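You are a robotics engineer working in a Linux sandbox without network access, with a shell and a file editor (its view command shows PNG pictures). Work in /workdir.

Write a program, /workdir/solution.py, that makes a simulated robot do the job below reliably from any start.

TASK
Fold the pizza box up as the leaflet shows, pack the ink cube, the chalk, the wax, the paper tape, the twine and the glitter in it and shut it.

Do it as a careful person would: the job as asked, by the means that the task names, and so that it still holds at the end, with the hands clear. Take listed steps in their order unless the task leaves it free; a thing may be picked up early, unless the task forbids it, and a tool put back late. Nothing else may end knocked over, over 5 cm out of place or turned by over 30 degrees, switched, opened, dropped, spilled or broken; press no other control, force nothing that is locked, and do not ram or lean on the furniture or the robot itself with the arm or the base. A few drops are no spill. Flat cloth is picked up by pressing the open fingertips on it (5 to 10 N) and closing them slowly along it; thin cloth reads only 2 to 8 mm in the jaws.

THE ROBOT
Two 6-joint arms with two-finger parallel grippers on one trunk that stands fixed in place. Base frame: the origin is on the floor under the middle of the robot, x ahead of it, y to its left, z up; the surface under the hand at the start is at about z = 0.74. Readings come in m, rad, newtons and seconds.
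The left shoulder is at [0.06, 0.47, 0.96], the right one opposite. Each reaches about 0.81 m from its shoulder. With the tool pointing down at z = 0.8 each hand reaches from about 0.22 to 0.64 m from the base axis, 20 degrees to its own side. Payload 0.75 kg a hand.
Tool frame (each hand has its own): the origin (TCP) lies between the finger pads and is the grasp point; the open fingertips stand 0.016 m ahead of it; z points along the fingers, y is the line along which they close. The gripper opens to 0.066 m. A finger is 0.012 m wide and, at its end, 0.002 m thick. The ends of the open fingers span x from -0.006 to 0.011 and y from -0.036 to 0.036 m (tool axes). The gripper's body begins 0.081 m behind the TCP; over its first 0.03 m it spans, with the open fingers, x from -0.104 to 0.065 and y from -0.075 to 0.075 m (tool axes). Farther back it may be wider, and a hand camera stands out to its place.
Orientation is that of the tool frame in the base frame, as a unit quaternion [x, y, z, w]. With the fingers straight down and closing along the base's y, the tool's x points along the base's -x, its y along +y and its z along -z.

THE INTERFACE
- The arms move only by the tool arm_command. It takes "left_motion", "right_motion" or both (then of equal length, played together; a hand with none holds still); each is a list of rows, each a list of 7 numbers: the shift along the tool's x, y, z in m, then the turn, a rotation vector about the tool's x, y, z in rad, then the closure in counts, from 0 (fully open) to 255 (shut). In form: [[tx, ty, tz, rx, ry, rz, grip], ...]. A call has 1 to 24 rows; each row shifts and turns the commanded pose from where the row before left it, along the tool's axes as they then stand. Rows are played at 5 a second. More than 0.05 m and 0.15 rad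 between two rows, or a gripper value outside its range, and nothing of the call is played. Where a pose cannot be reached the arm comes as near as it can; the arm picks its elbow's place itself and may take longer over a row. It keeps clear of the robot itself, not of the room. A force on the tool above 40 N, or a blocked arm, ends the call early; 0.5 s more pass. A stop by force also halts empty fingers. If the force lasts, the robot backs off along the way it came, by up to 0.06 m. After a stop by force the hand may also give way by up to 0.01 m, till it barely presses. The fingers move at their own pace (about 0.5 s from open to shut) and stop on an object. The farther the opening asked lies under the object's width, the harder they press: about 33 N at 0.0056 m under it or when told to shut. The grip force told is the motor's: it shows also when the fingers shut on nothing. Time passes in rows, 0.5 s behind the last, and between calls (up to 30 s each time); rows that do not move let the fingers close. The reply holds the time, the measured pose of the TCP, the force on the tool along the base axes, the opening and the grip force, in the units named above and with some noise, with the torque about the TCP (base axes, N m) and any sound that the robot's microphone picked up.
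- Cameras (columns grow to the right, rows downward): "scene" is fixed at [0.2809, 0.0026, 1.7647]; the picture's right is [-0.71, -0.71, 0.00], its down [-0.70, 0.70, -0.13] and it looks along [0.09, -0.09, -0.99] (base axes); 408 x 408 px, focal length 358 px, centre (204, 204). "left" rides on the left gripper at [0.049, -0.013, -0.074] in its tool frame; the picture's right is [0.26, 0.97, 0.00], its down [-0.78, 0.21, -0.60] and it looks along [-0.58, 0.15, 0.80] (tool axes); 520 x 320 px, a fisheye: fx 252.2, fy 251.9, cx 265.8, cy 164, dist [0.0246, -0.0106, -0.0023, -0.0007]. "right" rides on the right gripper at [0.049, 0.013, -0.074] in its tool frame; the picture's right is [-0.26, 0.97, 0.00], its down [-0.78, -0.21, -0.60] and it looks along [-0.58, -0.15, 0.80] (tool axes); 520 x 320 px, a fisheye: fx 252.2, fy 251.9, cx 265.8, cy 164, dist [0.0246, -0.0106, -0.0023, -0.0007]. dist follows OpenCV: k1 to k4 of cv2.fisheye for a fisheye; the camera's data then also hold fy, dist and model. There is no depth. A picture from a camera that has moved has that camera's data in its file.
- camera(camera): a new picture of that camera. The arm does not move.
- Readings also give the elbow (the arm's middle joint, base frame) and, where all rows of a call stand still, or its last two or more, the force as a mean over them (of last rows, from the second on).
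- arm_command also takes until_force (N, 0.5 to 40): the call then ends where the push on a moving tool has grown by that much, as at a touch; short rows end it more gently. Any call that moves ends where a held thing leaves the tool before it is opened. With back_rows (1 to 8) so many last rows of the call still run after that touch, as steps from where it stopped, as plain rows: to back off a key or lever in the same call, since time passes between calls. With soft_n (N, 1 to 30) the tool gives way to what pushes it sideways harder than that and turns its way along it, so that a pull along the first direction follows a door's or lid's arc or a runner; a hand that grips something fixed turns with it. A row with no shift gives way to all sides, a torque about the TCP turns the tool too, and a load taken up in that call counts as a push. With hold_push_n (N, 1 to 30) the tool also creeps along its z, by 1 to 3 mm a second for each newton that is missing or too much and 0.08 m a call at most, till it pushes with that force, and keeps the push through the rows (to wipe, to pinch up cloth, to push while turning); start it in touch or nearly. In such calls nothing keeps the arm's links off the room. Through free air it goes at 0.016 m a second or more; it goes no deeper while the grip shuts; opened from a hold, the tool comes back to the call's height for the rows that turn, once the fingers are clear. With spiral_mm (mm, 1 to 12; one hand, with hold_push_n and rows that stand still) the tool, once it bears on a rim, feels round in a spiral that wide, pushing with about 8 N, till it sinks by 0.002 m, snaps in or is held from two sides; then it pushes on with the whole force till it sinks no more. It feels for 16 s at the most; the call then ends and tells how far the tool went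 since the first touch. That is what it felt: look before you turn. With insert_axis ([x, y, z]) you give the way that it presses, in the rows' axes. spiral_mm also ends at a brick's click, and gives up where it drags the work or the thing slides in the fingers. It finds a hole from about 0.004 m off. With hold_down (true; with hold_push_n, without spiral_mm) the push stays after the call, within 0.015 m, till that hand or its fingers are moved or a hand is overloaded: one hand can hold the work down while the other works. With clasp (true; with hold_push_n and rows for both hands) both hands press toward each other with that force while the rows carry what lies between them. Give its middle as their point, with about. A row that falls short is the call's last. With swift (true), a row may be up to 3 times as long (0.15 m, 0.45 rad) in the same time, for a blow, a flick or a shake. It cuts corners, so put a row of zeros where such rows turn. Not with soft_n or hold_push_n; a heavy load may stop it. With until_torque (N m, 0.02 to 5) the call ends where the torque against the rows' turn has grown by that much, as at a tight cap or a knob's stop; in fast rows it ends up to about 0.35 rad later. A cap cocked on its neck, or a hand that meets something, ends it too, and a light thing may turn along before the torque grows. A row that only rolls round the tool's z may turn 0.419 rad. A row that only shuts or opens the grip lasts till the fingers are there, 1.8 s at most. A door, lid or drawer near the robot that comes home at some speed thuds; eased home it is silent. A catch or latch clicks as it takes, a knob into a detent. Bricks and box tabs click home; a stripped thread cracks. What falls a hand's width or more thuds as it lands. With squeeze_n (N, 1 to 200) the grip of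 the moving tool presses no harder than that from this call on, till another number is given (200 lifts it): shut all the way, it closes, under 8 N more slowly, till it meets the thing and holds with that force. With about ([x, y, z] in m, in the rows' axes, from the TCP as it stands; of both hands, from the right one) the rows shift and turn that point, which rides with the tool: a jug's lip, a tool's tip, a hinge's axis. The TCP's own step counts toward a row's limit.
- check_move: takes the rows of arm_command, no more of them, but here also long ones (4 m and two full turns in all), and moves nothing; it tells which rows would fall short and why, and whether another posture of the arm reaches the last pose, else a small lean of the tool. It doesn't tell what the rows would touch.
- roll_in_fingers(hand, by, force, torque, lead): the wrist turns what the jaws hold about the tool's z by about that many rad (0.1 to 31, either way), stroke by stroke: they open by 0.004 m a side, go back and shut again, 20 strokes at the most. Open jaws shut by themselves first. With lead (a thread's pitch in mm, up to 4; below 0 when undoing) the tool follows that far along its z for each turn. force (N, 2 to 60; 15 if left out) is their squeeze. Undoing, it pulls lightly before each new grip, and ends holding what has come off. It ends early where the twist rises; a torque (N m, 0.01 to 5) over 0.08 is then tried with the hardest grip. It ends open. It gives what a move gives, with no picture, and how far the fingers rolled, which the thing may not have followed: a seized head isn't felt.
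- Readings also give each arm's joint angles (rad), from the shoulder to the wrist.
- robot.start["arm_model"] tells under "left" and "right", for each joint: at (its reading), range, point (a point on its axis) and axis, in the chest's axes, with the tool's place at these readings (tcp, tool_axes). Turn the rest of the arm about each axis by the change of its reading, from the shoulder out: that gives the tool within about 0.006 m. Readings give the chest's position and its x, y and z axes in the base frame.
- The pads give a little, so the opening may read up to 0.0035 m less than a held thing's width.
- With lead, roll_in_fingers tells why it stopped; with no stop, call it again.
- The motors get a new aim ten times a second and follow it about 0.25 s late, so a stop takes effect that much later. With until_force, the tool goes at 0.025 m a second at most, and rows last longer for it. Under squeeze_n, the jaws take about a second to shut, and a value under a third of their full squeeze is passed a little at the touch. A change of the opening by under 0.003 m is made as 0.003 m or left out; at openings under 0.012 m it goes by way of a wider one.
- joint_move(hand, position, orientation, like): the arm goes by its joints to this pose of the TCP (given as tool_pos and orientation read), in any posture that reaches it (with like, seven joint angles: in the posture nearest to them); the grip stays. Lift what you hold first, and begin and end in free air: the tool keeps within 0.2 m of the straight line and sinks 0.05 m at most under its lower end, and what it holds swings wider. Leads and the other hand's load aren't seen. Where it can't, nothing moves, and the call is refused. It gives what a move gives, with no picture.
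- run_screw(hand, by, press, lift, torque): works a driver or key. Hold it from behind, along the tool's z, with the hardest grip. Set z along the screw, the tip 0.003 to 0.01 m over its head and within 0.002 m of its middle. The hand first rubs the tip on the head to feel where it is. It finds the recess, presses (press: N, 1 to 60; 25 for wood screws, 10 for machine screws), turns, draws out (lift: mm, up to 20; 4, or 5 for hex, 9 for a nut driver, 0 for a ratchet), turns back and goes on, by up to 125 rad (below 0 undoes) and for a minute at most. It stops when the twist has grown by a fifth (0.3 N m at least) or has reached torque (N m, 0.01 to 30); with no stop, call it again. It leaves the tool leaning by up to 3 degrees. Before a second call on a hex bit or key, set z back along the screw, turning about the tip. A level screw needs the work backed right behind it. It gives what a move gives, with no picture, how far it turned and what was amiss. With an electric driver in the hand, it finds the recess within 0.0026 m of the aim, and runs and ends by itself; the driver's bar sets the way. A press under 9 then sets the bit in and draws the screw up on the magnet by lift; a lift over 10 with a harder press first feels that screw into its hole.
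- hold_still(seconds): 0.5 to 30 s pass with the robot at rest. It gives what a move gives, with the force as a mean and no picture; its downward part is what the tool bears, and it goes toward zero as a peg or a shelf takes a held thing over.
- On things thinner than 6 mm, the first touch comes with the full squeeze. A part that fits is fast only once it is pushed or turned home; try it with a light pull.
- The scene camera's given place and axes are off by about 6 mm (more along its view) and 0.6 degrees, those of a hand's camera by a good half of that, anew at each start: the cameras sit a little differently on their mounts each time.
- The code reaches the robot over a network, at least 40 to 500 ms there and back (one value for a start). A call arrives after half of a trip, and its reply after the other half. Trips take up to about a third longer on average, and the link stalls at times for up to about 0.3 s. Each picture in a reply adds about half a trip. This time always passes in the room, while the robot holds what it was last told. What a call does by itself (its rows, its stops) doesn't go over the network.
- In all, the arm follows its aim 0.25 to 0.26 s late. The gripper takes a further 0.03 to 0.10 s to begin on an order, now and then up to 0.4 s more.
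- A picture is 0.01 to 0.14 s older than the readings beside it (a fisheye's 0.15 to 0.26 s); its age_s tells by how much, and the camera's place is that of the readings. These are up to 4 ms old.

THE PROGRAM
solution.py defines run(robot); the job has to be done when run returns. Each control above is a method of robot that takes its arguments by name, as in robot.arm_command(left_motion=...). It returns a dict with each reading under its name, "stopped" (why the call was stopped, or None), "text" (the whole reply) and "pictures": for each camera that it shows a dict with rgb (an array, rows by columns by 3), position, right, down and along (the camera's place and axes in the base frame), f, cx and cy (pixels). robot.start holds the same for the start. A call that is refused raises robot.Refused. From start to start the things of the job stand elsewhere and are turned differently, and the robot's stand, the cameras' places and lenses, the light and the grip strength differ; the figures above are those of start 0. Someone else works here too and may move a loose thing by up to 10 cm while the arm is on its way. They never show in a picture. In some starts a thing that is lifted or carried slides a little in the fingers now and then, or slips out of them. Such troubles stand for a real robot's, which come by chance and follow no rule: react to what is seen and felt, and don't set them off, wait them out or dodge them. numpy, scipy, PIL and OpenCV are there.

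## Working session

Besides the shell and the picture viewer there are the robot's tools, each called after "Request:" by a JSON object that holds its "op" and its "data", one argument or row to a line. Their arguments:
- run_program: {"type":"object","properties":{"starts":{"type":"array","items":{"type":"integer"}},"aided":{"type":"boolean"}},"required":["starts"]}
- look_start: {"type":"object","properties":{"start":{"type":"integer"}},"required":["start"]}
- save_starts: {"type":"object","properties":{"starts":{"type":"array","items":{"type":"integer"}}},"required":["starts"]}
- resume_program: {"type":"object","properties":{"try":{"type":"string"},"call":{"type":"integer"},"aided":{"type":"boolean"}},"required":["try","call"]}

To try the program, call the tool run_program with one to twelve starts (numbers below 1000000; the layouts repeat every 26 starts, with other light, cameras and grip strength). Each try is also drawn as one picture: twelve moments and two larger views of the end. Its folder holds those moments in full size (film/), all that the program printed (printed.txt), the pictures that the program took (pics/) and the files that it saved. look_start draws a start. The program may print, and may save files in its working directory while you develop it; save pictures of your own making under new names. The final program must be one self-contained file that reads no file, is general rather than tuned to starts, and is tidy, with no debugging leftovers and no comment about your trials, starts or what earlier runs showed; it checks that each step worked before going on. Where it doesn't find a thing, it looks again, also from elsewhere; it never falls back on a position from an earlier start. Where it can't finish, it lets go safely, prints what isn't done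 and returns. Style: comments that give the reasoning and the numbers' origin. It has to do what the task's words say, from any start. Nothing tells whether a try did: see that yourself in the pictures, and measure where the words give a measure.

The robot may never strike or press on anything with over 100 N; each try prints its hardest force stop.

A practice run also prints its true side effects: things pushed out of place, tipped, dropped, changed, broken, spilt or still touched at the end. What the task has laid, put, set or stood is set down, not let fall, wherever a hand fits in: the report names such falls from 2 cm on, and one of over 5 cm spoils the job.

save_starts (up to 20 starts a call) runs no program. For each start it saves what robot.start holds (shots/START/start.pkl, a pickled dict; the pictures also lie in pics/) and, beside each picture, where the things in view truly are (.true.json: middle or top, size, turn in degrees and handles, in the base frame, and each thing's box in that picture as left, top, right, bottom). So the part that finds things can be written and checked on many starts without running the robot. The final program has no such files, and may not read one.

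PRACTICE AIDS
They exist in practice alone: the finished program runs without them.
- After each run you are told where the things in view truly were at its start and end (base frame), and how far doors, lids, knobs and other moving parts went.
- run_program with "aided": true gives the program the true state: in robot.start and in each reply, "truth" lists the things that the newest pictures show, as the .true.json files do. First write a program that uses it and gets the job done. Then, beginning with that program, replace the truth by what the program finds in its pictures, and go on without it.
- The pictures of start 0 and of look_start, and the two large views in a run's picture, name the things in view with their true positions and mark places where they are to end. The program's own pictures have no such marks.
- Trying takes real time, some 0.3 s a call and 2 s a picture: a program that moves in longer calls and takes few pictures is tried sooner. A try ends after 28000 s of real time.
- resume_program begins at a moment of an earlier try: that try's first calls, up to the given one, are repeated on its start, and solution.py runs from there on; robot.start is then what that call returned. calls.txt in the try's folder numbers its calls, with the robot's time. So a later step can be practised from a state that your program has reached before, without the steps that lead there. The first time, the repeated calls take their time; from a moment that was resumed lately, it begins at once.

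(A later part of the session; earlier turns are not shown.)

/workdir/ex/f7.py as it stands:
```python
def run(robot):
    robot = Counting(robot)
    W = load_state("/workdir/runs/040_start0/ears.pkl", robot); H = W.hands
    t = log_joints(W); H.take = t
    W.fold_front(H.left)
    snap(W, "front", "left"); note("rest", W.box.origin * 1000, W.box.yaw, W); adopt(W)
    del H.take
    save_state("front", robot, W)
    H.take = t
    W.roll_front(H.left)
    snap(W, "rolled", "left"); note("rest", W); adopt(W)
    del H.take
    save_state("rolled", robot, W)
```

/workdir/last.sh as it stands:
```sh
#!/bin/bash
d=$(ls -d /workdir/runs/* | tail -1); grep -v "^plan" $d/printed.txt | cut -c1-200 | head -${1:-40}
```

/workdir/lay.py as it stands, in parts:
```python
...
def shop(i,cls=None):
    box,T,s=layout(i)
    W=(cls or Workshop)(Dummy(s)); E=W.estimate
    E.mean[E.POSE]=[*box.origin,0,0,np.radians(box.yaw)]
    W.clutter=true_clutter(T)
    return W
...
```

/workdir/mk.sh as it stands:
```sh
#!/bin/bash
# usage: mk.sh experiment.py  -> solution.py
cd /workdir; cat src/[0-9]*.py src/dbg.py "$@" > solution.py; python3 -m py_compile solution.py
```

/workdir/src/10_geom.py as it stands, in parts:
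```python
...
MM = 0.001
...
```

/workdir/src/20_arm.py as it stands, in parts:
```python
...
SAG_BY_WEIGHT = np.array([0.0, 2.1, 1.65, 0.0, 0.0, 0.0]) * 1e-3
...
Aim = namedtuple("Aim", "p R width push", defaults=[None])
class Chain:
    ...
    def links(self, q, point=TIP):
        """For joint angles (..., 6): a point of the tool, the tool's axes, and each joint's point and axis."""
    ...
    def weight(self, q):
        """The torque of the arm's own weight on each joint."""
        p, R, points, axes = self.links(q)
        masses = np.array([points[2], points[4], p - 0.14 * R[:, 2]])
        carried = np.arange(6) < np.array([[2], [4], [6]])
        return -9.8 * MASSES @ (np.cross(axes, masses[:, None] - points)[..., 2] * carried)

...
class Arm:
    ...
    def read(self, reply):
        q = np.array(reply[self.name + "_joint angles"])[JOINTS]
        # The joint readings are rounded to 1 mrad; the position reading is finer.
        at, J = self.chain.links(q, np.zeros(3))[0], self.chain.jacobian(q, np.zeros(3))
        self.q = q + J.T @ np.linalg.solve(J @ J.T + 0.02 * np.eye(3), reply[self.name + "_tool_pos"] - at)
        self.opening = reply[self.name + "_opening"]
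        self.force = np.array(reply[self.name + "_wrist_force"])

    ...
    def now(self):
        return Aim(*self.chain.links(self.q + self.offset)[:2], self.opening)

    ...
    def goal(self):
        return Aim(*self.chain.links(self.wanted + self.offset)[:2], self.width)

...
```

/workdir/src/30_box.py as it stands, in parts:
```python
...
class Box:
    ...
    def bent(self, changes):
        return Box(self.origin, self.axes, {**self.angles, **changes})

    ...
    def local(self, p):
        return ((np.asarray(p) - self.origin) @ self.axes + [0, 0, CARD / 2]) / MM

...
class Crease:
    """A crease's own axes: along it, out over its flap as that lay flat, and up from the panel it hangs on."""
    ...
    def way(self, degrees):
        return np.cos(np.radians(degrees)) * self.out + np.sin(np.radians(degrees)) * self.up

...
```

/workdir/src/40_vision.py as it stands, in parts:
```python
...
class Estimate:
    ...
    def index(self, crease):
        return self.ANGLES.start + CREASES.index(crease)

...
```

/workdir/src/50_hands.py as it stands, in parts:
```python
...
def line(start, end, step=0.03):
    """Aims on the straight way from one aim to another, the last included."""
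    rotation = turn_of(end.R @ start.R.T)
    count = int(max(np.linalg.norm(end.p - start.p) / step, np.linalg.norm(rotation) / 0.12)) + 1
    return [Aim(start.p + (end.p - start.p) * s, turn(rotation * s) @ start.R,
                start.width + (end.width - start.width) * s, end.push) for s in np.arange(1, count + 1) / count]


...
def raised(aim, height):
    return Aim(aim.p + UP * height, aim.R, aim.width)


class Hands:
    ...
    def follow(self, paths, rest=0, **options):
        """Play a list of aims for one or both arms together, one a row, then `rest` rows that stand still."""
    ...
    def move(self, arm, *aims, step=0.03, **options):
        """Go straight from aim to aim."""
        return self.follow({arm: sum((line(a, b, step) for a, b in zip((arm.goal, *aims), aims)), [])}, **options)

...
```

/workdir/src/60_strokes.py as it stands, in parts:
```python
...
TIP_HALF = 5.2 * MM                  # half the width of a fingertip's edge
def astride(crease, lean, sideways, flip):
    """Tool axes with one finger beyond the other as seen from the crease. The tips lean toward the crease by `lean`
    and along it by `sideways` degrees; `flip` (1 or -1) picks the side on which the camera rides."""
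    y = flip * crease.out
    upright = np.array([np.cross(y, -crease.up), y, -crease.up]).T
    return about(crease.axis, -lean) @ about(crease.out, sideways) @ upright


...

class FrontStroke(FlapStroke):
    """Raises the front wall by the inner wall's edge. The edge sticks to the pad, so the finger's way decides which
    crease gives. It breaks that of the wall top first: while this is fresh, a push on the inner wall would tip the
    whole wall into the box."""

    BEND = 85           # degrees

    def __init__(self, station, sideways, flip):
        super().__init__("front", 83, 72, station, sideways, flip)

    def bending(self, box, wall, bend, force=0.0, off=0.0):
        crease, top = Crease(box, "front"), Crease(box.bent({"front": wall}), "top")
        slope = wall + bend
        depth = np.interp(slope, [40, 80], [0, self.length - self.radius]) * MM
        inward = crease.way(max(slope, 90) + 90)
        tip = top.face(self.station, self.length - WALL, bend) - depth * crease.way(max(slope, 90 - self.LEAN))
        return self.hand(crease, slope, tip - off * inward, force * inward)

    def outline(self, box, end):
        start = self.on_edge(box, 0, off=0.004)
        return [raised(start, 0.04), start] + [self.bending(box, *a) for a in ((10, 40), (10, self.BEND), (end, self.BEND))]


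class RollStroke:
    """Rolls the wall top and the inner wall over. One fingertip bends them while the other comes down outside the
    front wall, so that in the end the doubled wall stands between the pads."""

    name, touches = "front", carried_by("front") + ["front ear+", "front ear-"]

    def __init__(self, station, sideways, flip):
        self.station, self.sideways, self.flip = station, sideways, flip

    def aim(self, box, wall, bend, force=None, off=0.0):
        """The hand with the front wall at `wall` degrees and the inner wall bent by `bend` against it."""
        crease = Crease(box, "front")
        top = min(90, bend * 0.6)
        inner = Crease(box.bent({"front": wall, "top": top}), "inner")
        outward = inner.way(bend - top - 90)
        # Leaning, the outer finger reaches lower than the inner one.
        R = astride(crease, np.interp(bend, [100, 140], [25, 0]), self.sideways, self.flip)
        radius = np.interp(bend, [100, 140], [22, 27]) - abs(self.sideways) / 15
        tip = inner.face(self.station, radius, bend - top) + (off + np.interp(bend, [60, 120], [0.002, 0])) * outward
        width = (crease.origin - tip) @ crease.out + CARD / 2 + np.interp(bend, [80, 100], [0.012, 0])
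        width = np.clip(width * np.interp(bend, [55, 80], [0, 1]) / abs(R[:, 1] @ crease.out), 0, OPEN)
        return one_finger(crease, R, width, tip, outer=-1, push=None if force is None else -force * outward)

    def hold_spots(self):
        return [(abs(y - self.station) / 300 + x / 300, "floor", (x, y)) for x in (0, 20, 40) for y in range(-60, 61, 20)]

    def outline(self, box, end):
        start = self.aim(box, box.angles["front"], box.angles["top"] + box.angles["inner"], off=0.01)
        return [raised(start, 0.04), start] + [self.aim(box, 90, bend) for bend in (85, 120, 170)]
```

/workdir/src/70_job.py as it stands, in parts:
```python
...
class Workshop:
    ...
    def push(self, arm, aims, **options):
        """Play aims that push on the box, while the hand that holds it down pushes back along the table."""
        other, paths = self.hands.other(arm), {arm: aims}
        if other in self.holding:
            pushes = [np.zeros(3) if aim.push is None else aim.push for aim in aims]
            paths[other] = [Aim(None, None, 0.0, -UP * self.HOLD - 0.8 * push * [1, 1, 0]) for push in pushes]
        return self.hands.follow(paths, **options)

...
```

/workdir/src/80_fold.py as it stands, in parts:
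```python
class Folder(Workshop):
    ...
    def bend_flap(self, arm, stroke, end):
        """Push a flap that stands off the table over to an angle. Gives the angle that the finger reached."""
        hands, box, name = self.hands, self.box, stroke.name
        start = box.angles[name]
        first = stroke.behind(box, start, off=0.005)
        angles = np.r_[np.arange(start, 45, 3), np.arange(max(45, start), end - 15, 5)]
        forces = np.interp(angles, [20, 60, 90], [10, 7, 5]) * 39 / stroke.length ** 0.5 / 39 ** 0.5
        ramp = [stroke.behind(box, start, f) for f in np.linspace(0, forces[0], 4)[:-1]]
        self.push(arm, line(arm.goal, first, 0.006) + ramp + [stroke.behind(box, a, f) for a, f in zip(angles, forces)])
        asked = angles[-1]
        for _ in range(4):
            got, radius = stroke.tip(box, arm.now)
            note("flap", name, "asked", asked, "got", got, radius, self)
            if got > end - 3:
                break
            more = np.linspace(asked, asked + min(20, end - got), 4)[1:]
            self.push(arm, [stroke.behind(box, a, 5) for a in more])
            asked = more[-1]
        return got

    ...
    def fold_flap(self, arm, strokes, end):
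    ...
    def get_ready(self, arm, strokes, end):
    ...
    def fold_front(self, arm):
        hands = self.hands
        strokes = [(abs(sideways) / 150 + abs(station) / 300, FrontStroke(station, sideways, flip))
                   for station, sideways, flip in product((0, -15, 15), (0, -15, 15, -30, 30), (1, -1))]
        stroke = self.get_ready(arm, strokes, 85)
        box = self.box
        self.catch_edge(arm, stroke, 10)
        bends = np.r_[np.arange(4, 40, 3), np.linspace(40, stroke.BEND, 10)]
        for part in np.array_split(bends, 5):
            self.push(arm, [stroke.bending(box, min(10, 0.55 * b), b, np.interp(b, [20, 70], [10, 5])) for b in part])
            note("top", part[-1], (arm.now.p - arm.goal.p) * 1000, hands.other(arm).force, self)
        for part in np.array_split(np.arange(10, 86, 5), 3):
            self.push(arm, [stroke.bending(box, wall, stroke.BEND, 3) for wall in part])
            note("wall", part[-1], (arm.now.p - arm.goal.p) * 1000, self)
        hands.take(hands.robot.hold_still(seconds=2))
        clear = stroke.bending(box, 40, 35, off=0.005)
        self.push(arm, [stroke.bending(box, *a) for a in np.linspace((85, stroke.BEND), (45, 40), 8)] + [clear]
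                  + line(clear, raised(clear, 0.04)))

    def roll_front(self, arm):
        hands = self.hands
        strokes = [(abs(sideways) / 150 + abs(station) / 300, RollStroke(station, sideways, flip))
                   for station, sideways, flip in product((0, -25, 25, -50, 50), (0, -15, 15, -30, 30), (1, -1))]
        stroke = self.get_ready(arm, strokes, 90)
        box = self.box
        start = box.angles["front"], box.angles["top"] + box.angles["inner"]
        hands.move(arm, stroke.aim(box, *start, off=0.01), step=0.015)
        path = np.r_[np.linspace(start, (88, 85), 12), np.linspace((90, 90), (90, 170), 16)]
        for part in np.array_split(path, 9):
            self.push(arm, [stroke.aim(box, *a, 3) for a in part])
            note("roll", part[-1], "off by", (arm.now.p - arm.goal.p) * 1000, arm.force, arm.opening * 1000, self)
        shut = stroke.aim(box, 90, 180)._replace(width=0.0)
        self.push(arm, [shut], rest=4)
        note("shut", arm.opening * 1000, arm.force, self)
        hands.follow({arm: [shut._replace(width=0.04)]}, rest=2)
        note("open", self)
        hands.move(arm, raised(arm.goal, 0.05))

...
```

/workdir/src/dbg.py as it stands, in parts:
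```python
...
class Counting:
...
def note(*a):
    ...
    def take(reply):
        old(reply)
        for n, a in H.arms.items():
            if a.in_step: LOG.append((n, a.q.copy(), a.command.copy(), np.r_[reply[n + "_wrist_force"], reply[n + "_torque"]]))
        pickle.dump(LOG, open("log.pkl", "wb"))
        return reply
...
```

Request:
{"op": "resume_program", "data": {
  "try": "040_start0",
  "call": 138,
  "aided": true
}}

```text
start 0: the program crashed; ended at 406 s after 20 calls; force stops 0; side effects: kit box is still touched; picture: runs/042_start0/film.png
truly, at the start (base frame, m): pizza box middle [0.36, -0.014, 0.741], turned -94.0 degrees; ink cube middle [0.562, 0.249, 0.757], turned 103.0 degrees; pizza box inside top [0.361, -0.014, 0.743], turned -94.0 degrees; chalk middle [0.491, 0.226, 0.757], turned 108.0 degrees; wax middle [0.42, 0.203, 0.757], turned 113.0 degrees; paper tape middle [0.436, -0.245, 0.757], turned 116.0 degrees; twine middle [0.372, -0.283, 0.757], turned 121.0 degrees; glitter middle [0.307, -0.321, 0.757], turned 126.0 degrees; pizza box right side middle [0.353, -0.12, 0.741], turned to 0.0 degrees (shut 90.0, open 0.0); pizza box right back ear middle [0.441, -0.125, 0.741], turned to 0.0 degrees (shut 90.0, open 0.0); second narrow board middle [0.372, -0.283, 0.744], turned 121.0 degrees; pizza box right front ear middle [0.263, -0.114, 0.741], turned to 0.0 degrees (shut 90.0, open 0.0); pizza box right lid wing middle [0.528, -0.121, 0.741], turned to 0.0 degrees (shut 90.0, open 0.0); pizza box back wall middle [0.448, -0.02, 0.741], turned to -0.0 degrees (shut 90.0, open 0.0); pizza box left side middle [0.366, 0.092, 0.741], turned to 0.0 degrees (shut 90.0, open 0.0); pizza box left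 front ear middle [0.277, 0.097, 0.741], turned to 0.0 degrees (shut 90.0, open 0.0)
truly, at the end (base frame, m): pizza box middle [0.389, -0.019, 0.741], turned -94.0 degrees; ink cube middle [0.562, 0.249, 0.757], turned 103.0 degrees; pizza box inside top [0.391, -0.019, 0.743], turned -94.0 degrees; chalk middle [0.491, 0.226, 0.757], turned 108.0 degrees; wax middle [0.42, 0.203, 0.757], turned 113.0 degrees; paper tape middle [0.436, -0.245, 0.757], turned 116.0 degrees; glitter middle [0.307, -0.321, 0.757], turned 126.0 degrees; pizza box right side middle [0.383, -0.109, 0.761], turned to 79.8 degrees (shut 90.0, open 0.0); pizza box right front ear middle [0.317, -0.08, 0.765], turned to 85.9 degrees (shut 90.0, open 0.0); pizza box right back ear middle [0.452, -0.092, 0.764], turned to 85.7 degrees (shut 90.0, open 0.0); pizza box front wall middle [0.301, -0.013, 0.742], turned to 1.1 degrees (shut 90.0, open 0.0); pizza box back wall middle [0.478, -0.025, 0.741], turned to 0.2 degrees (shut 90.0, open 0.0); pizza box left front ear middle [0.327, 0.051, 0.764], turned to 86.5 degrees (shut 90.0, open 0.0); pizza box left side middle [0.396, 0.07, 0.761], turned to 80.9 degrees (shut 90.0, open 0.0); pizza box left back ear middle [0.461, 0.043, 0.764], turned to 85.9 degrees (shut 90.0, open 0.0); pizza box wall top middle [0.278, -0.011, 0.742], turned to -0.5 degrees (shut 90.0, open 0.0)
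truly, parts that move: pizza box right side turns from 90 (shut) to 0 (open) degrees: 0 at the start, 0 to 79.9 on the way, 79.8 at the end; pizza box right back ear turns from 90 (shut) to 0 (open) degrees: 0 at the start, 0 to 85.8 on the way, 85.7 at the end; pizza box right front ear turns from 90 (shut) to 0 (open) degrees: 0 at the start, 0 to 86 on the way, 85.9 at the end; pizza box right lid wing turns from 90 (shut) to 0 (open) degrees: 0 at the start, 0 to 0 on the way, -0 at the end; pizza box back wall turns from 90 (shut) to 0 (open) degrees: -0 at the start, -0 to 0.2 on the way, 0.2 at the end; pizza box left side turns from 90 (shut) to 0 (open) degrees: 0 at the start, 0 to 81 on the way, 80.9 at the end; pizza box left front ear turns from 90 (shut) to 0 (open) degrees: 0 at the start, 0 to 86.5 on the way, 86.5 at the end; pizza box left back ear turns from 90 (shut) to 0 (open) degrees: 86 at the start, 85.9 to 86 on the way, 85.9 at the end
plan front 0.96 {'name': 'front', 'length': 83, 'radius': 71.0, 'station': 15, 'sideways': 15, 'flip': 1, 'touches': ['front', 'top', 'inner']} (np.int64(1), np.int64(-15))
[147] edge 1.3 84.3 [-9.1 -1.8 -5.3] [17.4 10.1 19.3] | T: fe+=86 side-=80 fe-=86 be-=86 [390. -18.  -4.   0.]
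[148] top 16.0 [-2.1 -2.6 -1.5] [15.9  6.7 23.3] | T: front=6 top=10 inner=9 fe+=86 side-=80 fe-=86 be-=86 [390. -19.  -4.   0.]
[149] top 31.0 [30.6  2.9  8.7] [ 6.8  2.7 22.6] | T: fe+=86 side-=80 fe-=86 be-=86 [389. -19.  -4.   0.]
[150] top 45.0 [28.1  2.3  8.6] [13.3  6.2 22.7] | T: fe+=86 side-=80 fe-=86 be-=86 [389. -19.  -4.   0.]
[151] top 65.0 [19.7  2.3  4.2] [ 9.8  4.3 25. ] | T: fe+=86 side-=80 fe-=86 be-=86 [389. -19.  -4.   0.]
[152] top 85.0 [16.8  1.6  3.3] [ 5.3  1.4 25.2] | T: fe+=86 side-=80 fe-=86 be-=86 [389. -19.  -4.   0.]
[153] wall 35 [ 7.1  2.5 -1.2] | T: fe+=86 side-=80 fe-=86 be-=86 [389. -19.  -4.   0.]
[154] wall 60 [ 2.1  3.7 -5.9] | T: side+=81 fe+=86 side-=80 fe-=86 be-=86 [389. -19.  -4.   0.]
[155] wall 85 [-1.5  3.3 -8.5] | T: side+=81 fe+=86 side-=80 fe-=86 be-=86 [389. -19.  -4.   0.]
[158] rest [390.3 -17.7 742.5] -4.5 | T: side+=81 fe+=86 be+=86 side-=80 fe-=86 be-=86 [389. -19.  -4.   0.]
checkpoint front call 158
Traceback (most recent call last):
  File "solution.py", line 1408, in run
    W.roll_front(H.left)
    ~~~~~~~~~~~~^^^^^^^^
  File "solution.py", line 1232, in roll_front
    stroke = self.get_ready(arm, strokes, 90)
  File "solution.py", line 1183, in get_ready
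    total, stroke, hold = self.plan(arm, strokes, end)
                          ~~~~~~~~~^^^^^^^^^^^^^^^^^^^
  File "solution.py", line 1093, in plan
    raise Failed(f"no room to fold the {name} {best[0]:.1f}")
devsol.Failed: no room to fold the front 11.4
```

```bash
cd /workdir; ./last.sh 14
```

```text
[147] edge 1.3 84.3 [-9.1 -1.8 -5.3] [17.4 10.1 19.3] | T: fe+=86 side-=80 fe-=86 be-=86 [390. -18.  -4.   0.]
[148] top 16.0 [-2.1 -2.6 -1.5] [15.9  6.7 23.3] | T: front=6 top=10 inner=9 fe+=86 side-=80 fe-=86 be-=86 [390. -19.  -4.   0.]
[149] top 31.0 [30.6  2.9  8.7] [ 6.8  2.7 22.6] | T: fe+=86 side-=80 fe-=86 be-=86 [389. -19.  -4.   0.]
[150] top 45.0 [28.1  2.3  8.6] [13.3  6.2 22.7] | T: fe+=86 side-=80 fe-=86 be-=86 [389. -19.  -4.   0.]
[151] top 65.0 [19.7  2.3  4.2] [ 9.8  4.3 25. ] | T: fe+=86 side-=80 fe-=86 be-=86 [389. -19.  -4.   0.]
[152] top 85.0 [16.8  1.6  3.3] [ 5.3  1.4 25.2] | T: fe+=86 side-=80 fe-=86 be-=86 [389. -19.  -4.   0.]
[153] wall 35 [ 7.1  2.5 -1.2] | T: fe+=86 side-=80 fe-=86 be-=86 [389. -19.  -4.   0.]
[154] wall 60 [ 2.1  3.7 -5.9] | T: side+=81 fe+=86 side-=80 fe-=86 be-=86 [389. -19.  -4.   0.]
[155] wall 85 [-1.5  3.3 -8.5] | T: side+=81 fe+=86 side-=80 fe-=86 be-=86 [389. -19.  -4.   0.]
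[158] rest [390.3 -17.7 742.5] -4.5 | T: side+=81 fe+=86 be+=86 side-=80 fe-=86 be-=86 [389. -19.  -4.   0.]
checkpoint front call 158
Traceback (most recent call last):
```

```bash
cd /workdir; python3 - <<'E'
s=open('src/60_strokes.py').read()
a=s.index('class FrontStroke('); b=s.index('class RollStroke:')
new='''class FrontStroke(FlapStroke):
    """Raises the front wall, then pinches the inner wall and breaks the crease of the wall top. While this is
    fresh, a push on the inner wall would tip the whole wall into the box."""

    LIFT = 25

    def __init__(self, station, sideways, flip):
        super().__init__("front", 83, 60, station, sideways, flip)

    def pinch(self, box, wall, bend, width=0.0):
        inner = Crease(box.bent({"front": wall, "top": bend * 0.85}), "inner")
        tip = inner.origin + (self.station * inner.along + (16 + abs(self.sideways) / 10) * inner.way(bend * 0.15)) * MM
        return Aim(tip, astride(Crease(box, "front"), 90 - wall - bend, self.sideways, self.flip), width)

    def outline(self, box, end):
        return super().outline(box, end) + [self.pinch(box, 15, 95), self.pinch(box, 70, 45, 0.04)]


'''
open('src/60_strokes.py','w').write(s[:a]+new+s[b:])
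s=open('src/80_fold.py').read()
a=s.index('        stroke = self.get_ready(arm, strokes, 85)'); b=s.index('    def roll_front(')
new='''        stroke, _ = self.fold_flap(arm, strokes, 88)
        box = self.box
        self.push(arm, line(arm.goal, stroke.pinch(box, 82, 8), 0.004), rest=3)
        note("pinched", self)
        for part in np.array_split(np.linspace((82, 8), (15, 95), 20), 2):
            self.push(arm, [stroke.pinch(box, *a) for a in part])
            note("crimp", part[-1], "off by", (arm.now.p - arm.goal.p) * 1000, arm.force, arm.opening * 1000, self)
        hands.take(hands.robot.hold_still(seconds=2))
        self.push(arm, [stroke.pinch(box, *a) for a in np.linspace((15, 95), (70, 48), 14)])
        note("back", self)
        hands.follow({arm: [stroke.pinch(box, 60, 45, 0.04)]}, rest=2)
        hands.move(arm, raised(arm.goal, 0.04))

'''
s=s[:a]+new+s[b:]
s=s.replace('''        start = box.angles[name]
        first = stroke.behind''','''        start = box.angles[name] if stroke.length < 50 else 2.0
        first = stroke.behind''')
open('src/80_fold.py','w').write(s)
E
./mk.sh ex/f7.py
```

```text
(no output)
```

Request:
{"op": "resume_program", "data": {
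  "try": "040_start0",
  "call": 138,
  "aided": true
}}

```text
start 0: the program ran to its end; ended at 470 s after 52 calls; force stops 0; side effects: kit box is still touched; picture: runs/043_start0/film.png
truly, at the start (base frame, m): pizza box middle [0.36, -0.014, 0.741], turned -94.0 degrees; ink cube middle [0.562, 0.249, 0.757], turned 103.0 degrees; pizza box inside top [0.361, -0.014, 0.743], turned -94.0 degrees; chalk middle [0.491, 0.226, 0.757], turned 108.0 degrees; wax middle [0.42, 0.203, 0.757], turned 113.0 degrees; paper tape middle [0.436, -0.245, 0.757], turned 116.0 degrees; twine middle [0.372, -0.283, 0.757], turned 121.0 degrees; glitter middle [0.307, -0.321, 0.757], turned 126.0 degrees; pizza box right side middle [0.353, -0.12, 0.741], turned to 0.0 degrees (shut 90.0, open 0.0); pizza box right back ear middle [0.441, -0.125, 0.741], turned to 0.0 degrees (shut 90.0, open 0.0); second narrow board middle [0.372, -0.283, 0.744], turned 121.0 degrees; pizza box right front ear middle [0.263, -0.114, 0.741], turned to 0.0 degrees (shut 90.0, open 0.0); pizza box right lid wing middle [0.528, -0.121, 0.741], turned to 0.0 degrees (shut 90.0, open 0.0); pizza box back wall middle [0.448, -0.02, 0.741], turned to -0.0 degrees (shut 90.0, open 0.0); pizza box left side middle [0.366, 0.092, 0.741], turned to 0.0 degrees (shut 90.0, open 0.0); pizza box left front ear middle [0.277, 0.097, 0.741], turned to 0.0 degrees (shut 90.0, open 0.0)
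truly, at the end (base frame, m): pizza box middle [0.39, -0.018, 0.741], turned -94.0 degrees; ink cube middle [0.562, 0.249, 0.757], turned 103.0 degrees; pizza box inside top [0.392, -0.019, 0.743], turned -94.0 degrees; chalk middle [0.491, 0.226, 0.757], turned 108.0 degrees; wax middle [0.42, 0.203, 0.757], turned 113.0 degrees; glitter middle [0.307, -0.321, 0.757], turned 126.0 degrees; pizza box right side middle [0.383, -0.108, 0.761], turned to 80.0 degrees (shut 90.0, open 0.0); pizza box right back ear middle [0.452, -0.091, 0.764], turned to 85.7 degrees (shut 90.0, open 0.0); pizza box inner wall middle [0.308, -0.012, 0.792], turned to 69.3 degrees (shut 90.0, open 0.0); pizza box left front ear middle [0.328, 0.052, 0.765], turned to 86.6 degrees (shut 90.0, open 0.0); pizza box wall top middle [0.295, -0.011, 0.775], turned to 15.6 degrees (shut 90.0, open 0.0); pizza box front wall middle [0.309, -0.012, 0.757], turned to 51.5 degrees (shut 90.0, open 0.0); pizza box back wall middle [0.479, -0.025, 0.741], turned to 0.2 degrees (shut 90.0, open 0.0); pizza box right front ear middle [0.318, -0.079, 0.765], turned to 86.1 degrees (shut 90.0, open 0.0); pizza box left side middle [0.397, 0.071, 0.761], turned to 80.9 degrees (shut 90.0, open 0.0); pizza box left back ear middle [0.462, 0.044, 0.764], turned to 85.9 degrees (shut 90.0, open 0.0)
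truly, parts that move: pizza box right side turns from 90 (shut) to 0 (open) degrees: 0 at the start, 0 to 85.7 on the way, 80 at the end; pizza box right back ear turns from 90 (shut) to 0 (open) degrees: 0 at the start, 0 to 85.8 on the way, 85.7 at the end; pizza box right front ear turns from 90 (shut) to 0 (open) degrees: 0 at the start, 0 to 90.8 on the way, 86.1 at the end; pizza box right lid wing turns from 90 (shut) to 0 (open) degrees: 0 at the start, 0 to 0 on the way, -0 at the end; pizza box back wall turns from 90 (shut) to 0 (open) degrees: -0 at the start, -0 to 0.3 on the way, 0.2 at the end; pizza box left side turns from 90 (shut) to 0 (open) degrees: 0 at the start, 0 to 85.7 on the way, 80.9 at the end; pizza box left front ear turns from 90 (shut) to 0 (open) degrees: 0 at the start, 0 to 103.8 on the way, 86.6 at the end; pizza box left back ear turns from 90 (shut) to 0 (open) degrees: 86 at the start, 85.9 to 86 on the way, 85.9 at the end
.4 | T: front=91 top=8 inner=4 fe+=91 side-=80 fe-=91 be-=86 [389. -21.  -3.   0.]
[160] pinched | T: front=79 top=6 inner=4 fe+=87 side-=79 fe-=87 be-=86 [390. -18.  -4.   0.]
[161] crimp [50.3 49.2] off by [ 6.  -1.9  3.3] [-4.2  7.   5.6] 1.8 | T: front=66 top=17 inner=15 fe+=87 side-=79 fe-=86 be-=86 [390. -18.  -4.   0.]
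[162] crimp [15. 95.] off by [-4.8 -1.   0.9] [-11.2  14.6   9. ] 1.8 | T: front=24 top=18 inner=69 fe+=87 side-=79 fe-=86 be-=86 [390. -18.  -4.   0.]
[164] back | T: front=70 top=8 inner=40 fe+=87 side-=79 fe-=86 be-=86 [390. -18.  -4.   0.]
[167] rest [387.8 -19.9 742.4] -3.5 | T: front=44 top=7 inner=37 be+=86 side-=79 fe-=86 be-=86 [390. -18.  -4.   0.]
checkpoint front call 167
plan front 1.07 {'station': 50, 'sideways': 0, 'flip': -1} (20, -40)
[178] roll [56.4 55.3] off by [ 3.3  2.7 -2.3] [-4.1  9.9  2.3] 0.0 | T: front=66 top=8 inner=39 fe+=87 side-=79 fe-=86 be-=86 [390. -18.  -4.   0.]
[179] roll [68.2 66.4] off by [ 2.   2.1 -2.6] [-4.4  5.7  5.8] 8.0 | T: front=81 top=9 inner=45 fe+=87 side-=79 fe-=87 be-=86 [390. -18.  -4.   0.]
[180] roll [80.1 77.6] off by [ 2.6  1.8 -1.4] [-3.1  8.6  7.8] 30.8 | T: front=89 top=13 inner=60 fe+=89 side-=79 fe-=89 be-=86 [390. -18.  -4.   0.]
[181] roll [90. 90.] off by [-1.8  1.7 -3.1] [-4.8  9.6  7.9] 37.8 | T: front=92 top=19 inner=82 side+=80 fe+=104 side-=79 be-=86 [390. -18.  -4.   0.]
[182] roll [ 90. 106.] off by [-1.6 -0.3  1.3] [-5.9 10.4 12.9] 32.8 | T: front=92 top=19 inner=88 side+=80 fe+=100 side-=79 be-=86 [390. -18.  -4.   0.]
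[183] roll [ 90. 122.] off by [-0.8 -1.6  5.8] [-5.   8.2 15.3] 30.0 | T: front=92 top=16 inner=99 side+=81 fe+=97 side-=80 be-=86 [390. -18.  -4.   0.]
[184] roll [ 90. 138.] off by [-0.3 -1.5  3.6] [-3.   8.  10.6] 27.6 | T: front=91 top=21 inner=113 side+=82 fe+=91 side-=82 be-=86 [390. -18.  -4.   0.]
[185] roll [ 90. 154.] off by [ 1.2 -2.   7.3] [ 5.  -1.9 16.6] 24.4 | T: front=90 top=24 inner=117 side+=83 fe+=89 side-=83 be-=86 [390. -18.  -4.   0.]
[186] roll [ 90. 170.] off by [ 2.2 -2.   9.4] [  9.2 -10.2   3.6] 19.4 | T: front=90 top=30 inner=119 side+=84 fe+=90 side-=84 be-=86 [390. -18.  -4.   0.]
[187] shut 13.6 [ 1.7 -2.6  6.1] | T: front=91 top=38 inner=124 side+=86 fe+=90 side-=86 be-=86 [390. -18.  -4.   0.]
[188] open | T: front=87 top=26 inner=112 side+=85 fe+=89 side-=85 be-=86 [390. -18.  -4.   0.]
[190] rest | T: front=52 top=16 inner=69 side+=81 fe+=87 side-=80 fe-=86 be-=86 [390. -18.  -4.   0.]
checkpoint rolled call 190
```

```bash
cd /workdir; ./last.sh 12
```

```text
[146] edge 1.6 83.4 [-9.7  1.6 -2.2] [20.5 12.3 18.9] | T: fe+=86 side-=80 fe-=86 be-=86 [390. -18.  -4.   0.]
[156] set 6.1 | T: be+=86 side-=80 fe-=86 be-=86 [389. -21.  -3.   0.]
[158] flap front asked 70.0 got 72.6 61.0 | T: front=68 top=10 inner=6 fe+=86 side-=80 fe-=86 be-=86 [389. -21.  -3.   0.]
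[159] flap front asked 85.4 got 94.3 60.4 | T: front=91 top=8 inner=4 fe+=91 side-=80 fe-=91 be-=86 [389. -21.  -3.   0.]
[160] pinched | T: front=79 top=6 inner=4 fe+=87 side-=79 fe-=87 be-=86 [390. -18.  -4.   0.]
[161] crimp [50.3 49.2] off by [ 6.  -1.9  3.3] [-4.2  7.   5.6] 1.8 | T: front=66 top=17 inner=15 fe+=87 side-=79 fe-=86 be-=86 [390. -18.  -4.   0.]
[162] crimp [15. 95.] off by [-4.8 -1.   0.9] [-11.2  14.6   9. ] 1.8 | T: front=24 top=18 inner=69 fe+=87 side-=79 fe-=86 be-=86 [390. -18.  -4.   0.]
[164] back | T: front=70 top=8 inner=40 fe+=87 side-=79 fe-=86 be-=86 [390. -18.  -4.   0.]
[167] rest [387.8 -19.9 742.4] -3.5 | T: front=44 top=7 inner=37 be+=86 side-=79 fe-=86 be-=86 [390. -18.  -4.   0.]
checkpoint front call 167
[178] roll [56.4 55.3] off by [ 3.3  2.7 -2.3] [-4.1  9.9  2.3] 0.0 | T: front=66 top=8 inner=39 fe+=87 side-=79 fe-=86 be-=86 [390. -18.  -4.   0.]
[179] roll [68.2 66.4] off by [ 2.   2.1 -2.6] [-4.4  5.7  5.8] 8.0 | T: front=81 top=9 inner=45 fe+=87 side-=79 fe-=87 be-=86 [390. -18.  -4.   0.]
```

```bash
cd /workdir; python3 - <<'E'
s=open('src/60_strokes.py').read()
a=s.index('        super().__init__("front", 83, 60'); b=s.index('    def outline(self, box, end):\n        return super()')
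new='''        super().__init__("front", 83, 45, station, sideways, flip)

    def pinch(self, box, wall, bend, width=0.0):
        """The pads reach down over the inner wall's crease, or else that one would give."""
        top = Crease(box.bent({"front": wall}), "top")
        height = 2 * MM + TIP_HALF * abs(np.sin(np.radians(self.sideways)))
        tip = top.origin + self.station * MM * top.along + height * top.way(bend)
        return Aim(tip, astride(Crease(box, "front"), 90 - wall - bend, self.sideways, self.flip), width)

'''
s=s[:a]+new+s[b:]
s=s.replace("self.pinch(box, 15, 95), self.pinch(box, 70, 45, 0.04)","self.pinch(box, 25, 85), self.pinch(box, 70, 45, 0.04)")
open('src/60_strokes.py','w').write(s)
s=open('src/80_fold.py').read()
s=s.replace('''        self.push(arm, line(arm.goal, stroke.pinch(box, 82, 8), 0.004), rest=3)
        note("pinched", self)
        for part in np.array_split(np.linspace((82, 8), (15, 95), 20), 2):''','''        self.push(arm, line(arm.goal, stroke.pinch(box, 85, 0, 0.024), 0.002), rest=1)
        note("before", box.local(arm.now.p), box.local(arm.goal.p), self)
        self.push(arm, [stroke.pinch(box, 85, 0)], rest=3)
        note("pinched", self)
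        for part in np.array_split(np.linspace((85, 0), (25, 85), 20), 3):''').replace("np.linspace((15, 95), (70, 48), 14)","np.linspace((25, 85), (70, 48), 14)")
open('src/80_fold.py','w').write(s)
E
./mk.sh ex/f7.py; python3 - <<'E'
exec(open('/workdir/lay.py').read())
np.set_printoptions(precision=2)
L=pickle.load(open('/workdir/runs/043_start0/log.pkl','rb'))+pickle.load(open('/workdir/runs/042_start0/log.pkl','rb'))
W=shop(0)
X=[];Y=[]
for n,q,c,w in L:
    ch=W.hands.arms[n].chain
    p,R,pts,ax=ch.links(q,np.zeros(3))
    J=np.vstack([np.cross(ax,p-pts).T,ax.T])
    X.append(c-q+SAG_BY_WEIGHT*ch.weight(q));Y.append(-J.T@w)
X=np.array(X);Y=np.array(Y)
for j in range(6):
    k=np.polyfit(X[:,j],Y[:,j],1); print(j,k,np.std(Y[:,j]-np.polyval(k,X[:,j])),np.std(Y[:,j]))
E
```

```text
0 [63.96  0.11] 0.910614986842514 1.9125516131671683
1 [213.88   0.59] 3.4601077384275194 7.6094124188773895
2 [201.62  -0.  ] 1.926932929893949 5.254251855589354
3 [28.88 -0.63] 0.8887172292949237 1.0397803557062455
4 [54.06 -0.21] 1.3931844192879554 1.5715297072188639
5 [ 1.17 -0.04] 0.1075154447875173 0.11372796103855472
```

Request:
{"op": "resume_program", "data": {
  "try": "040_start0",
  "call": 138,
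  "aided": true
}}

```text
start 0: the program crashed; ended at 431 s after 31 calls; force stops 0; side effects: kit box is still touched; picture: runs/044_start0/film.png
truly, at the start (base frame, m): pizza box middle [0.36, -0.014, 0.741], turned -94.0 degrees; ink cube middle [0.562, 0.249, 0.757], turned 103.0 degrees; pizza box inside top [0.361, -0.014, 0.743], turned -94.0 degrees; chalk middle [0.491, 0.226, 0.757], turned 108.0 degrees; wax middle [0.42, 0.203, 0.757], turned 113.0 degrees; paper tape middle [0.436, -0.245, 0.757], turned 116.0 degrees; twine middle [0.372, -0.283, 0.757], turned 121.0 degrees; glitter middle [0.307, -0.321, 0.757], turned 126.0 degrees; pizza box right side middle [0.353, -0.12, 0.741], turned to 0.0 degrees (shut 90.0, open 0.0); pizza box right back ear middle [0.441, -0.125, 0.741], turned to 0.0 degrees (shut 90.0, open 0.0); second narrow board middle [0.372, -0.283, 0.744], turned 121.0 degrees; pizza box right front ear middle [0.263, -0.114, 0.741], turned to 0.0 degrees (shut 90.0, open 0.0); pizza box right lid wing middle [0.528, -0.121, 0.741], turned to 0.0 degrees (shut 90.0, open 0.0); pizza box back wall middle [0.448, -0.02, 0.741], turned to -0.0 degrees (shut 90.0, open 0.0); pizza box left side middle [0.366, 0.092, 0.741], turned to 0.0 degrees (shut 90.0, open 0.0); pizza box left front ear middle [0.277, 0.097, 0.741], turned to 0.0 degrees (shut 90.0, open 0.0)
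truly, at the end (base frame, m): pizza box middle [0.39, -0.02, 0.741], turned -94.0 degrees; ink cube middle [0.562, 0.249, 0.757], turned 103.0 degrees; pizza box inside top [0.391, -0.02, 0.743], turned -94.0 degrees; chalk middle [0.491, 0.226, 0.757], turned 108.0 degrees; wax middle [0.42, 0.203, 0.757], turned 113.0 degrees; paper tape middle [0.436, -0.245, 0.757], turned 116.0 degrees; pizza box back wall middle [0.478, -0.026, 0.741], turned to 0.3 degrees (shut 90.0, open 0.0); pizza box right back ear middle [0.452, -0.093, 0.764], turned to 85.7 degrees (shut 90.0, open 0.0); pizza box left front ear middle [0.327, 0.049, 0.765], turned to 86.5 degrees (shut 90.0, open 0.0); pizza box inner wall middle [0.267, -0.013, 0.765], turned to 1.0 degrees (shut 90.0, open 0.0); pizza box right side middle [0.384, -0.11, 0.761], turned to 79.8 degrees (shut 90.0, open 0.0); pizza box left back ear middle [0.461, 0.043, 0.764], turned to 85.9 degrees (shut 90.0, open 0.0); pizza box wall top middle [0.28, -0.013, 0.747], turned to 49.6 degrees (shut 90.0, open 0.0); pizza box front wall middle [0.301, -0.015, 0.743], turned to 3.9 degrees (shut 90.0, open 0.0); pizza box right front ear middle [0.318, -0.082, 0.765], turned to 85.9 degrees (shut 90.0, open 0.0); pizza box left side middle [0.395, 0.069, 0.761], turned to 80.8 degrees (shut 90.0, open 0.0)
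truly, parts that move: pizza box right side turns from 90 (shut) to 0 (open) degrees: 0 at the start, 0 to 79.9 on the way, 79.8 at the end; pizza box right back ear turns from 90 (shut) to 0 (open) degrees: 0 at the start, 0 to 85.8 on the way, 85.7 at the end; pizza box right front ear turns from 90 (shut) to 0 (open) degrees: 0 at the start, 0 to 86 on the way, 85.9 at the end; pizza box right lid wing turns from 90 (shut) to 0 (open) degrees: 0 at the start, 0 to 0 on the way, 0 at the end; pizza box back wall turns from 90 (shut) to 0 (open) degrees: -0 at the start, -0 to 0.3 on the way, 0.3 at the end; pizza box left side turns from 90 (shut) to 0 (open) degrees: 0 at the start, 0 to 81 on the way, 80.8 at the end; pizza box left front ear turns from 90 (shut) to 0 (open) degrees: 0 at the start, 0 to 86.5 on the way, 86.5 at the end; pizza box left back ear turns from 90 (shut) to 0 (open) degrees: 86 at the start, 85.9 to 86 on the way, 85.9 at the end
plan front 1.33 {'name': 'front', 'length': 83, 'radius': 44.0, 'station': 15, 'sideways': 15, 'flip': 1, 'touches': ['front', 'top', 'inner']} (np.int64(46), np.int64(-15))
[146] edge 1.2 84.4 [-10.3   4.1  -4.6] [17.8  9.2 21.3] | T: fe+=86 side-=80 fe-=86 be-=86 [390. -19.  -4.   0.]
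[156] set 6.7 | T: fe+=86 side-=80 fe-=86 be-=86 [389. -20.  -4.   0.]
[158] flap front asked 70.0 got 63.6 54.1 | T: front=18 top=86 inner=12 fe+=86 side-=80 fe-=86 be-=86 [389. -21.  -4.   0.]
[159] flap front asked 90.0 got 110.9 52.5 | T: front=4 top=50 side+=81 fe+=86 side-=80 be-=86 [389. -21.  -4.   0.]
[160] before [-74.6  14.5  43.7] [-72.8  14.9  43.7] | T: front=4 top=50 fe+=86 side-=80 fe-=86 be-=86 [389. -21.  -4.   0.]
[161] pinched | T: front=4 top=50 fe+=86 side-=80 fe-=86 be-=86 [389. -21.  -4.   0.]
[162] crimp [66.1 26.8] off by [-0.3 -1.7  1.6] [-5.6  9.1  2.2] 0.0 | T: front=4 top=50 fe+=86 side-=80 fe-=86 be-=86 [389. -21.  -4.   0.]
[163] crimp [43.9 58.2] off by [ 0.1 -1.   1.3] [-7.1  9.2  2. ] 0.0 | T: front=4 top=50 fe+=86 side-=80 fe-=86 be-=86 [389. -21.  -4.   0.]
[164] crimp [25. 85.] off by [-0.3 -1.6  0.9] [-7.8  9.8  3.2] 0.0 | T: front=4 top=50 fe+=86 side-=80 fe-=86 be-=86 [389. -21.  -4.   0.]
[166] back | T: front=4 top=50 fe+=86 side-=80 fe-=86 be-=86 [390. -20.  -4.   0.]
[169] rest [389.5 -18.8 742.5] -3.9 | T: front=4 top=50 fe+=86 be+=86 side-=80 fe-=86 be-=86 [390. -20.  -4.   0.]
checkpoint front call 169
Traceback (most recent call last):
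  File "solution.py", line 1405, in run
    W.roll_front(H.left)
    ~~~~~~~~~~~~^^^^^^^^
  File "solution.py", line 1229, in roll_front
    stroke = self.get_ready(arm, strokes, 90)
  File "solution.py", line 1180, in get_ready
    total, stroke, hold = self.plan(arm, strokes, end)
                          ~~~~~~~~~^^^^^^^^^^^^^^^^^^^
  File "solution.py", line 1090, in plan
    raise Failed(f"no room to fold the {name} {best[0]:.1f}")
devsol.Failed: no room to fold the front 11.3
```

```bash
cd /workdir; ./last.sh 13
```

```text
[146] edge 1.2 84.4 [-10.3   4.1  -4.6] [17.8  9.2 21.3] | T: fe+=86 side-=80 fe-=86 be-=86 [390. -19.  -4.   0.]
[156] set 6.7 | T: fe+=86 side-=80 fe-=86 be-=86 [389. -20.  -4.   0.]
[158] flap front asked 70.0 got 63.6 54.1 | T: front=18 top=86 inner=12 fe+=86 side-=80 fe-=86 be-=86 [389. -21.  -4.   0.]
[159] flap front asked 90.0 got 110.9 52.5 | T: front=4 top=50 side+=81 fe+=86 side-=80 be-=86 [389. -21.  -4.   0.]
[160] before [-74.6  14.5  43.7] [-72.8  14.9  43.7] | T: front=4 top=50 fe+=86 side-=80 fe-=86 be-=86 [389. -21.  -4.   0.]
[161] pinched | T: front=4 top=50 fe+=86 side-=80 fe-=86 be-=86 [389. -21.  -4.   0.]
[162] crimp [66.1 26.8] off by [-0.3 -1.7  1.6] [-5.6  9.1  2.2] 0.0 | T: front=4 top=50 fe+=86 side-=80 fe-=86 be-=86 [389. -21.  -4.   0.]
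[163] crimp [43.9 58.2] off by [ 0.1 -1.   1.3] [-7.1  9.2  2. ] 0.0 | T: front=4 top=50 fe+=86 side-=80 fe-=86 be-=86 [389. -21.  -4.   0.]
[164] crimp [25. 85.] off by [-0.3 -1.6  0.9] [-7.8  9.8  3.2] 0.0 | T: front=4 top=50 fe+=86 side-=80 fe-=86 be-=86 [389. -21.  -4.   0.]
[166] back | T: front=4 top=50 fe+=86 side-=80 fe-=86 be-=86 [390. -20.  -4.   0.]
[169] rest [389.5 -18.8 742.5] -3.9 | T: front=4 top=50 fe+=86 be+=86 side-=80 fe-=86 be-=86 [390. -20.  -4.   0.]
checkpoint front call 169
Traceback (most recent call last):
```

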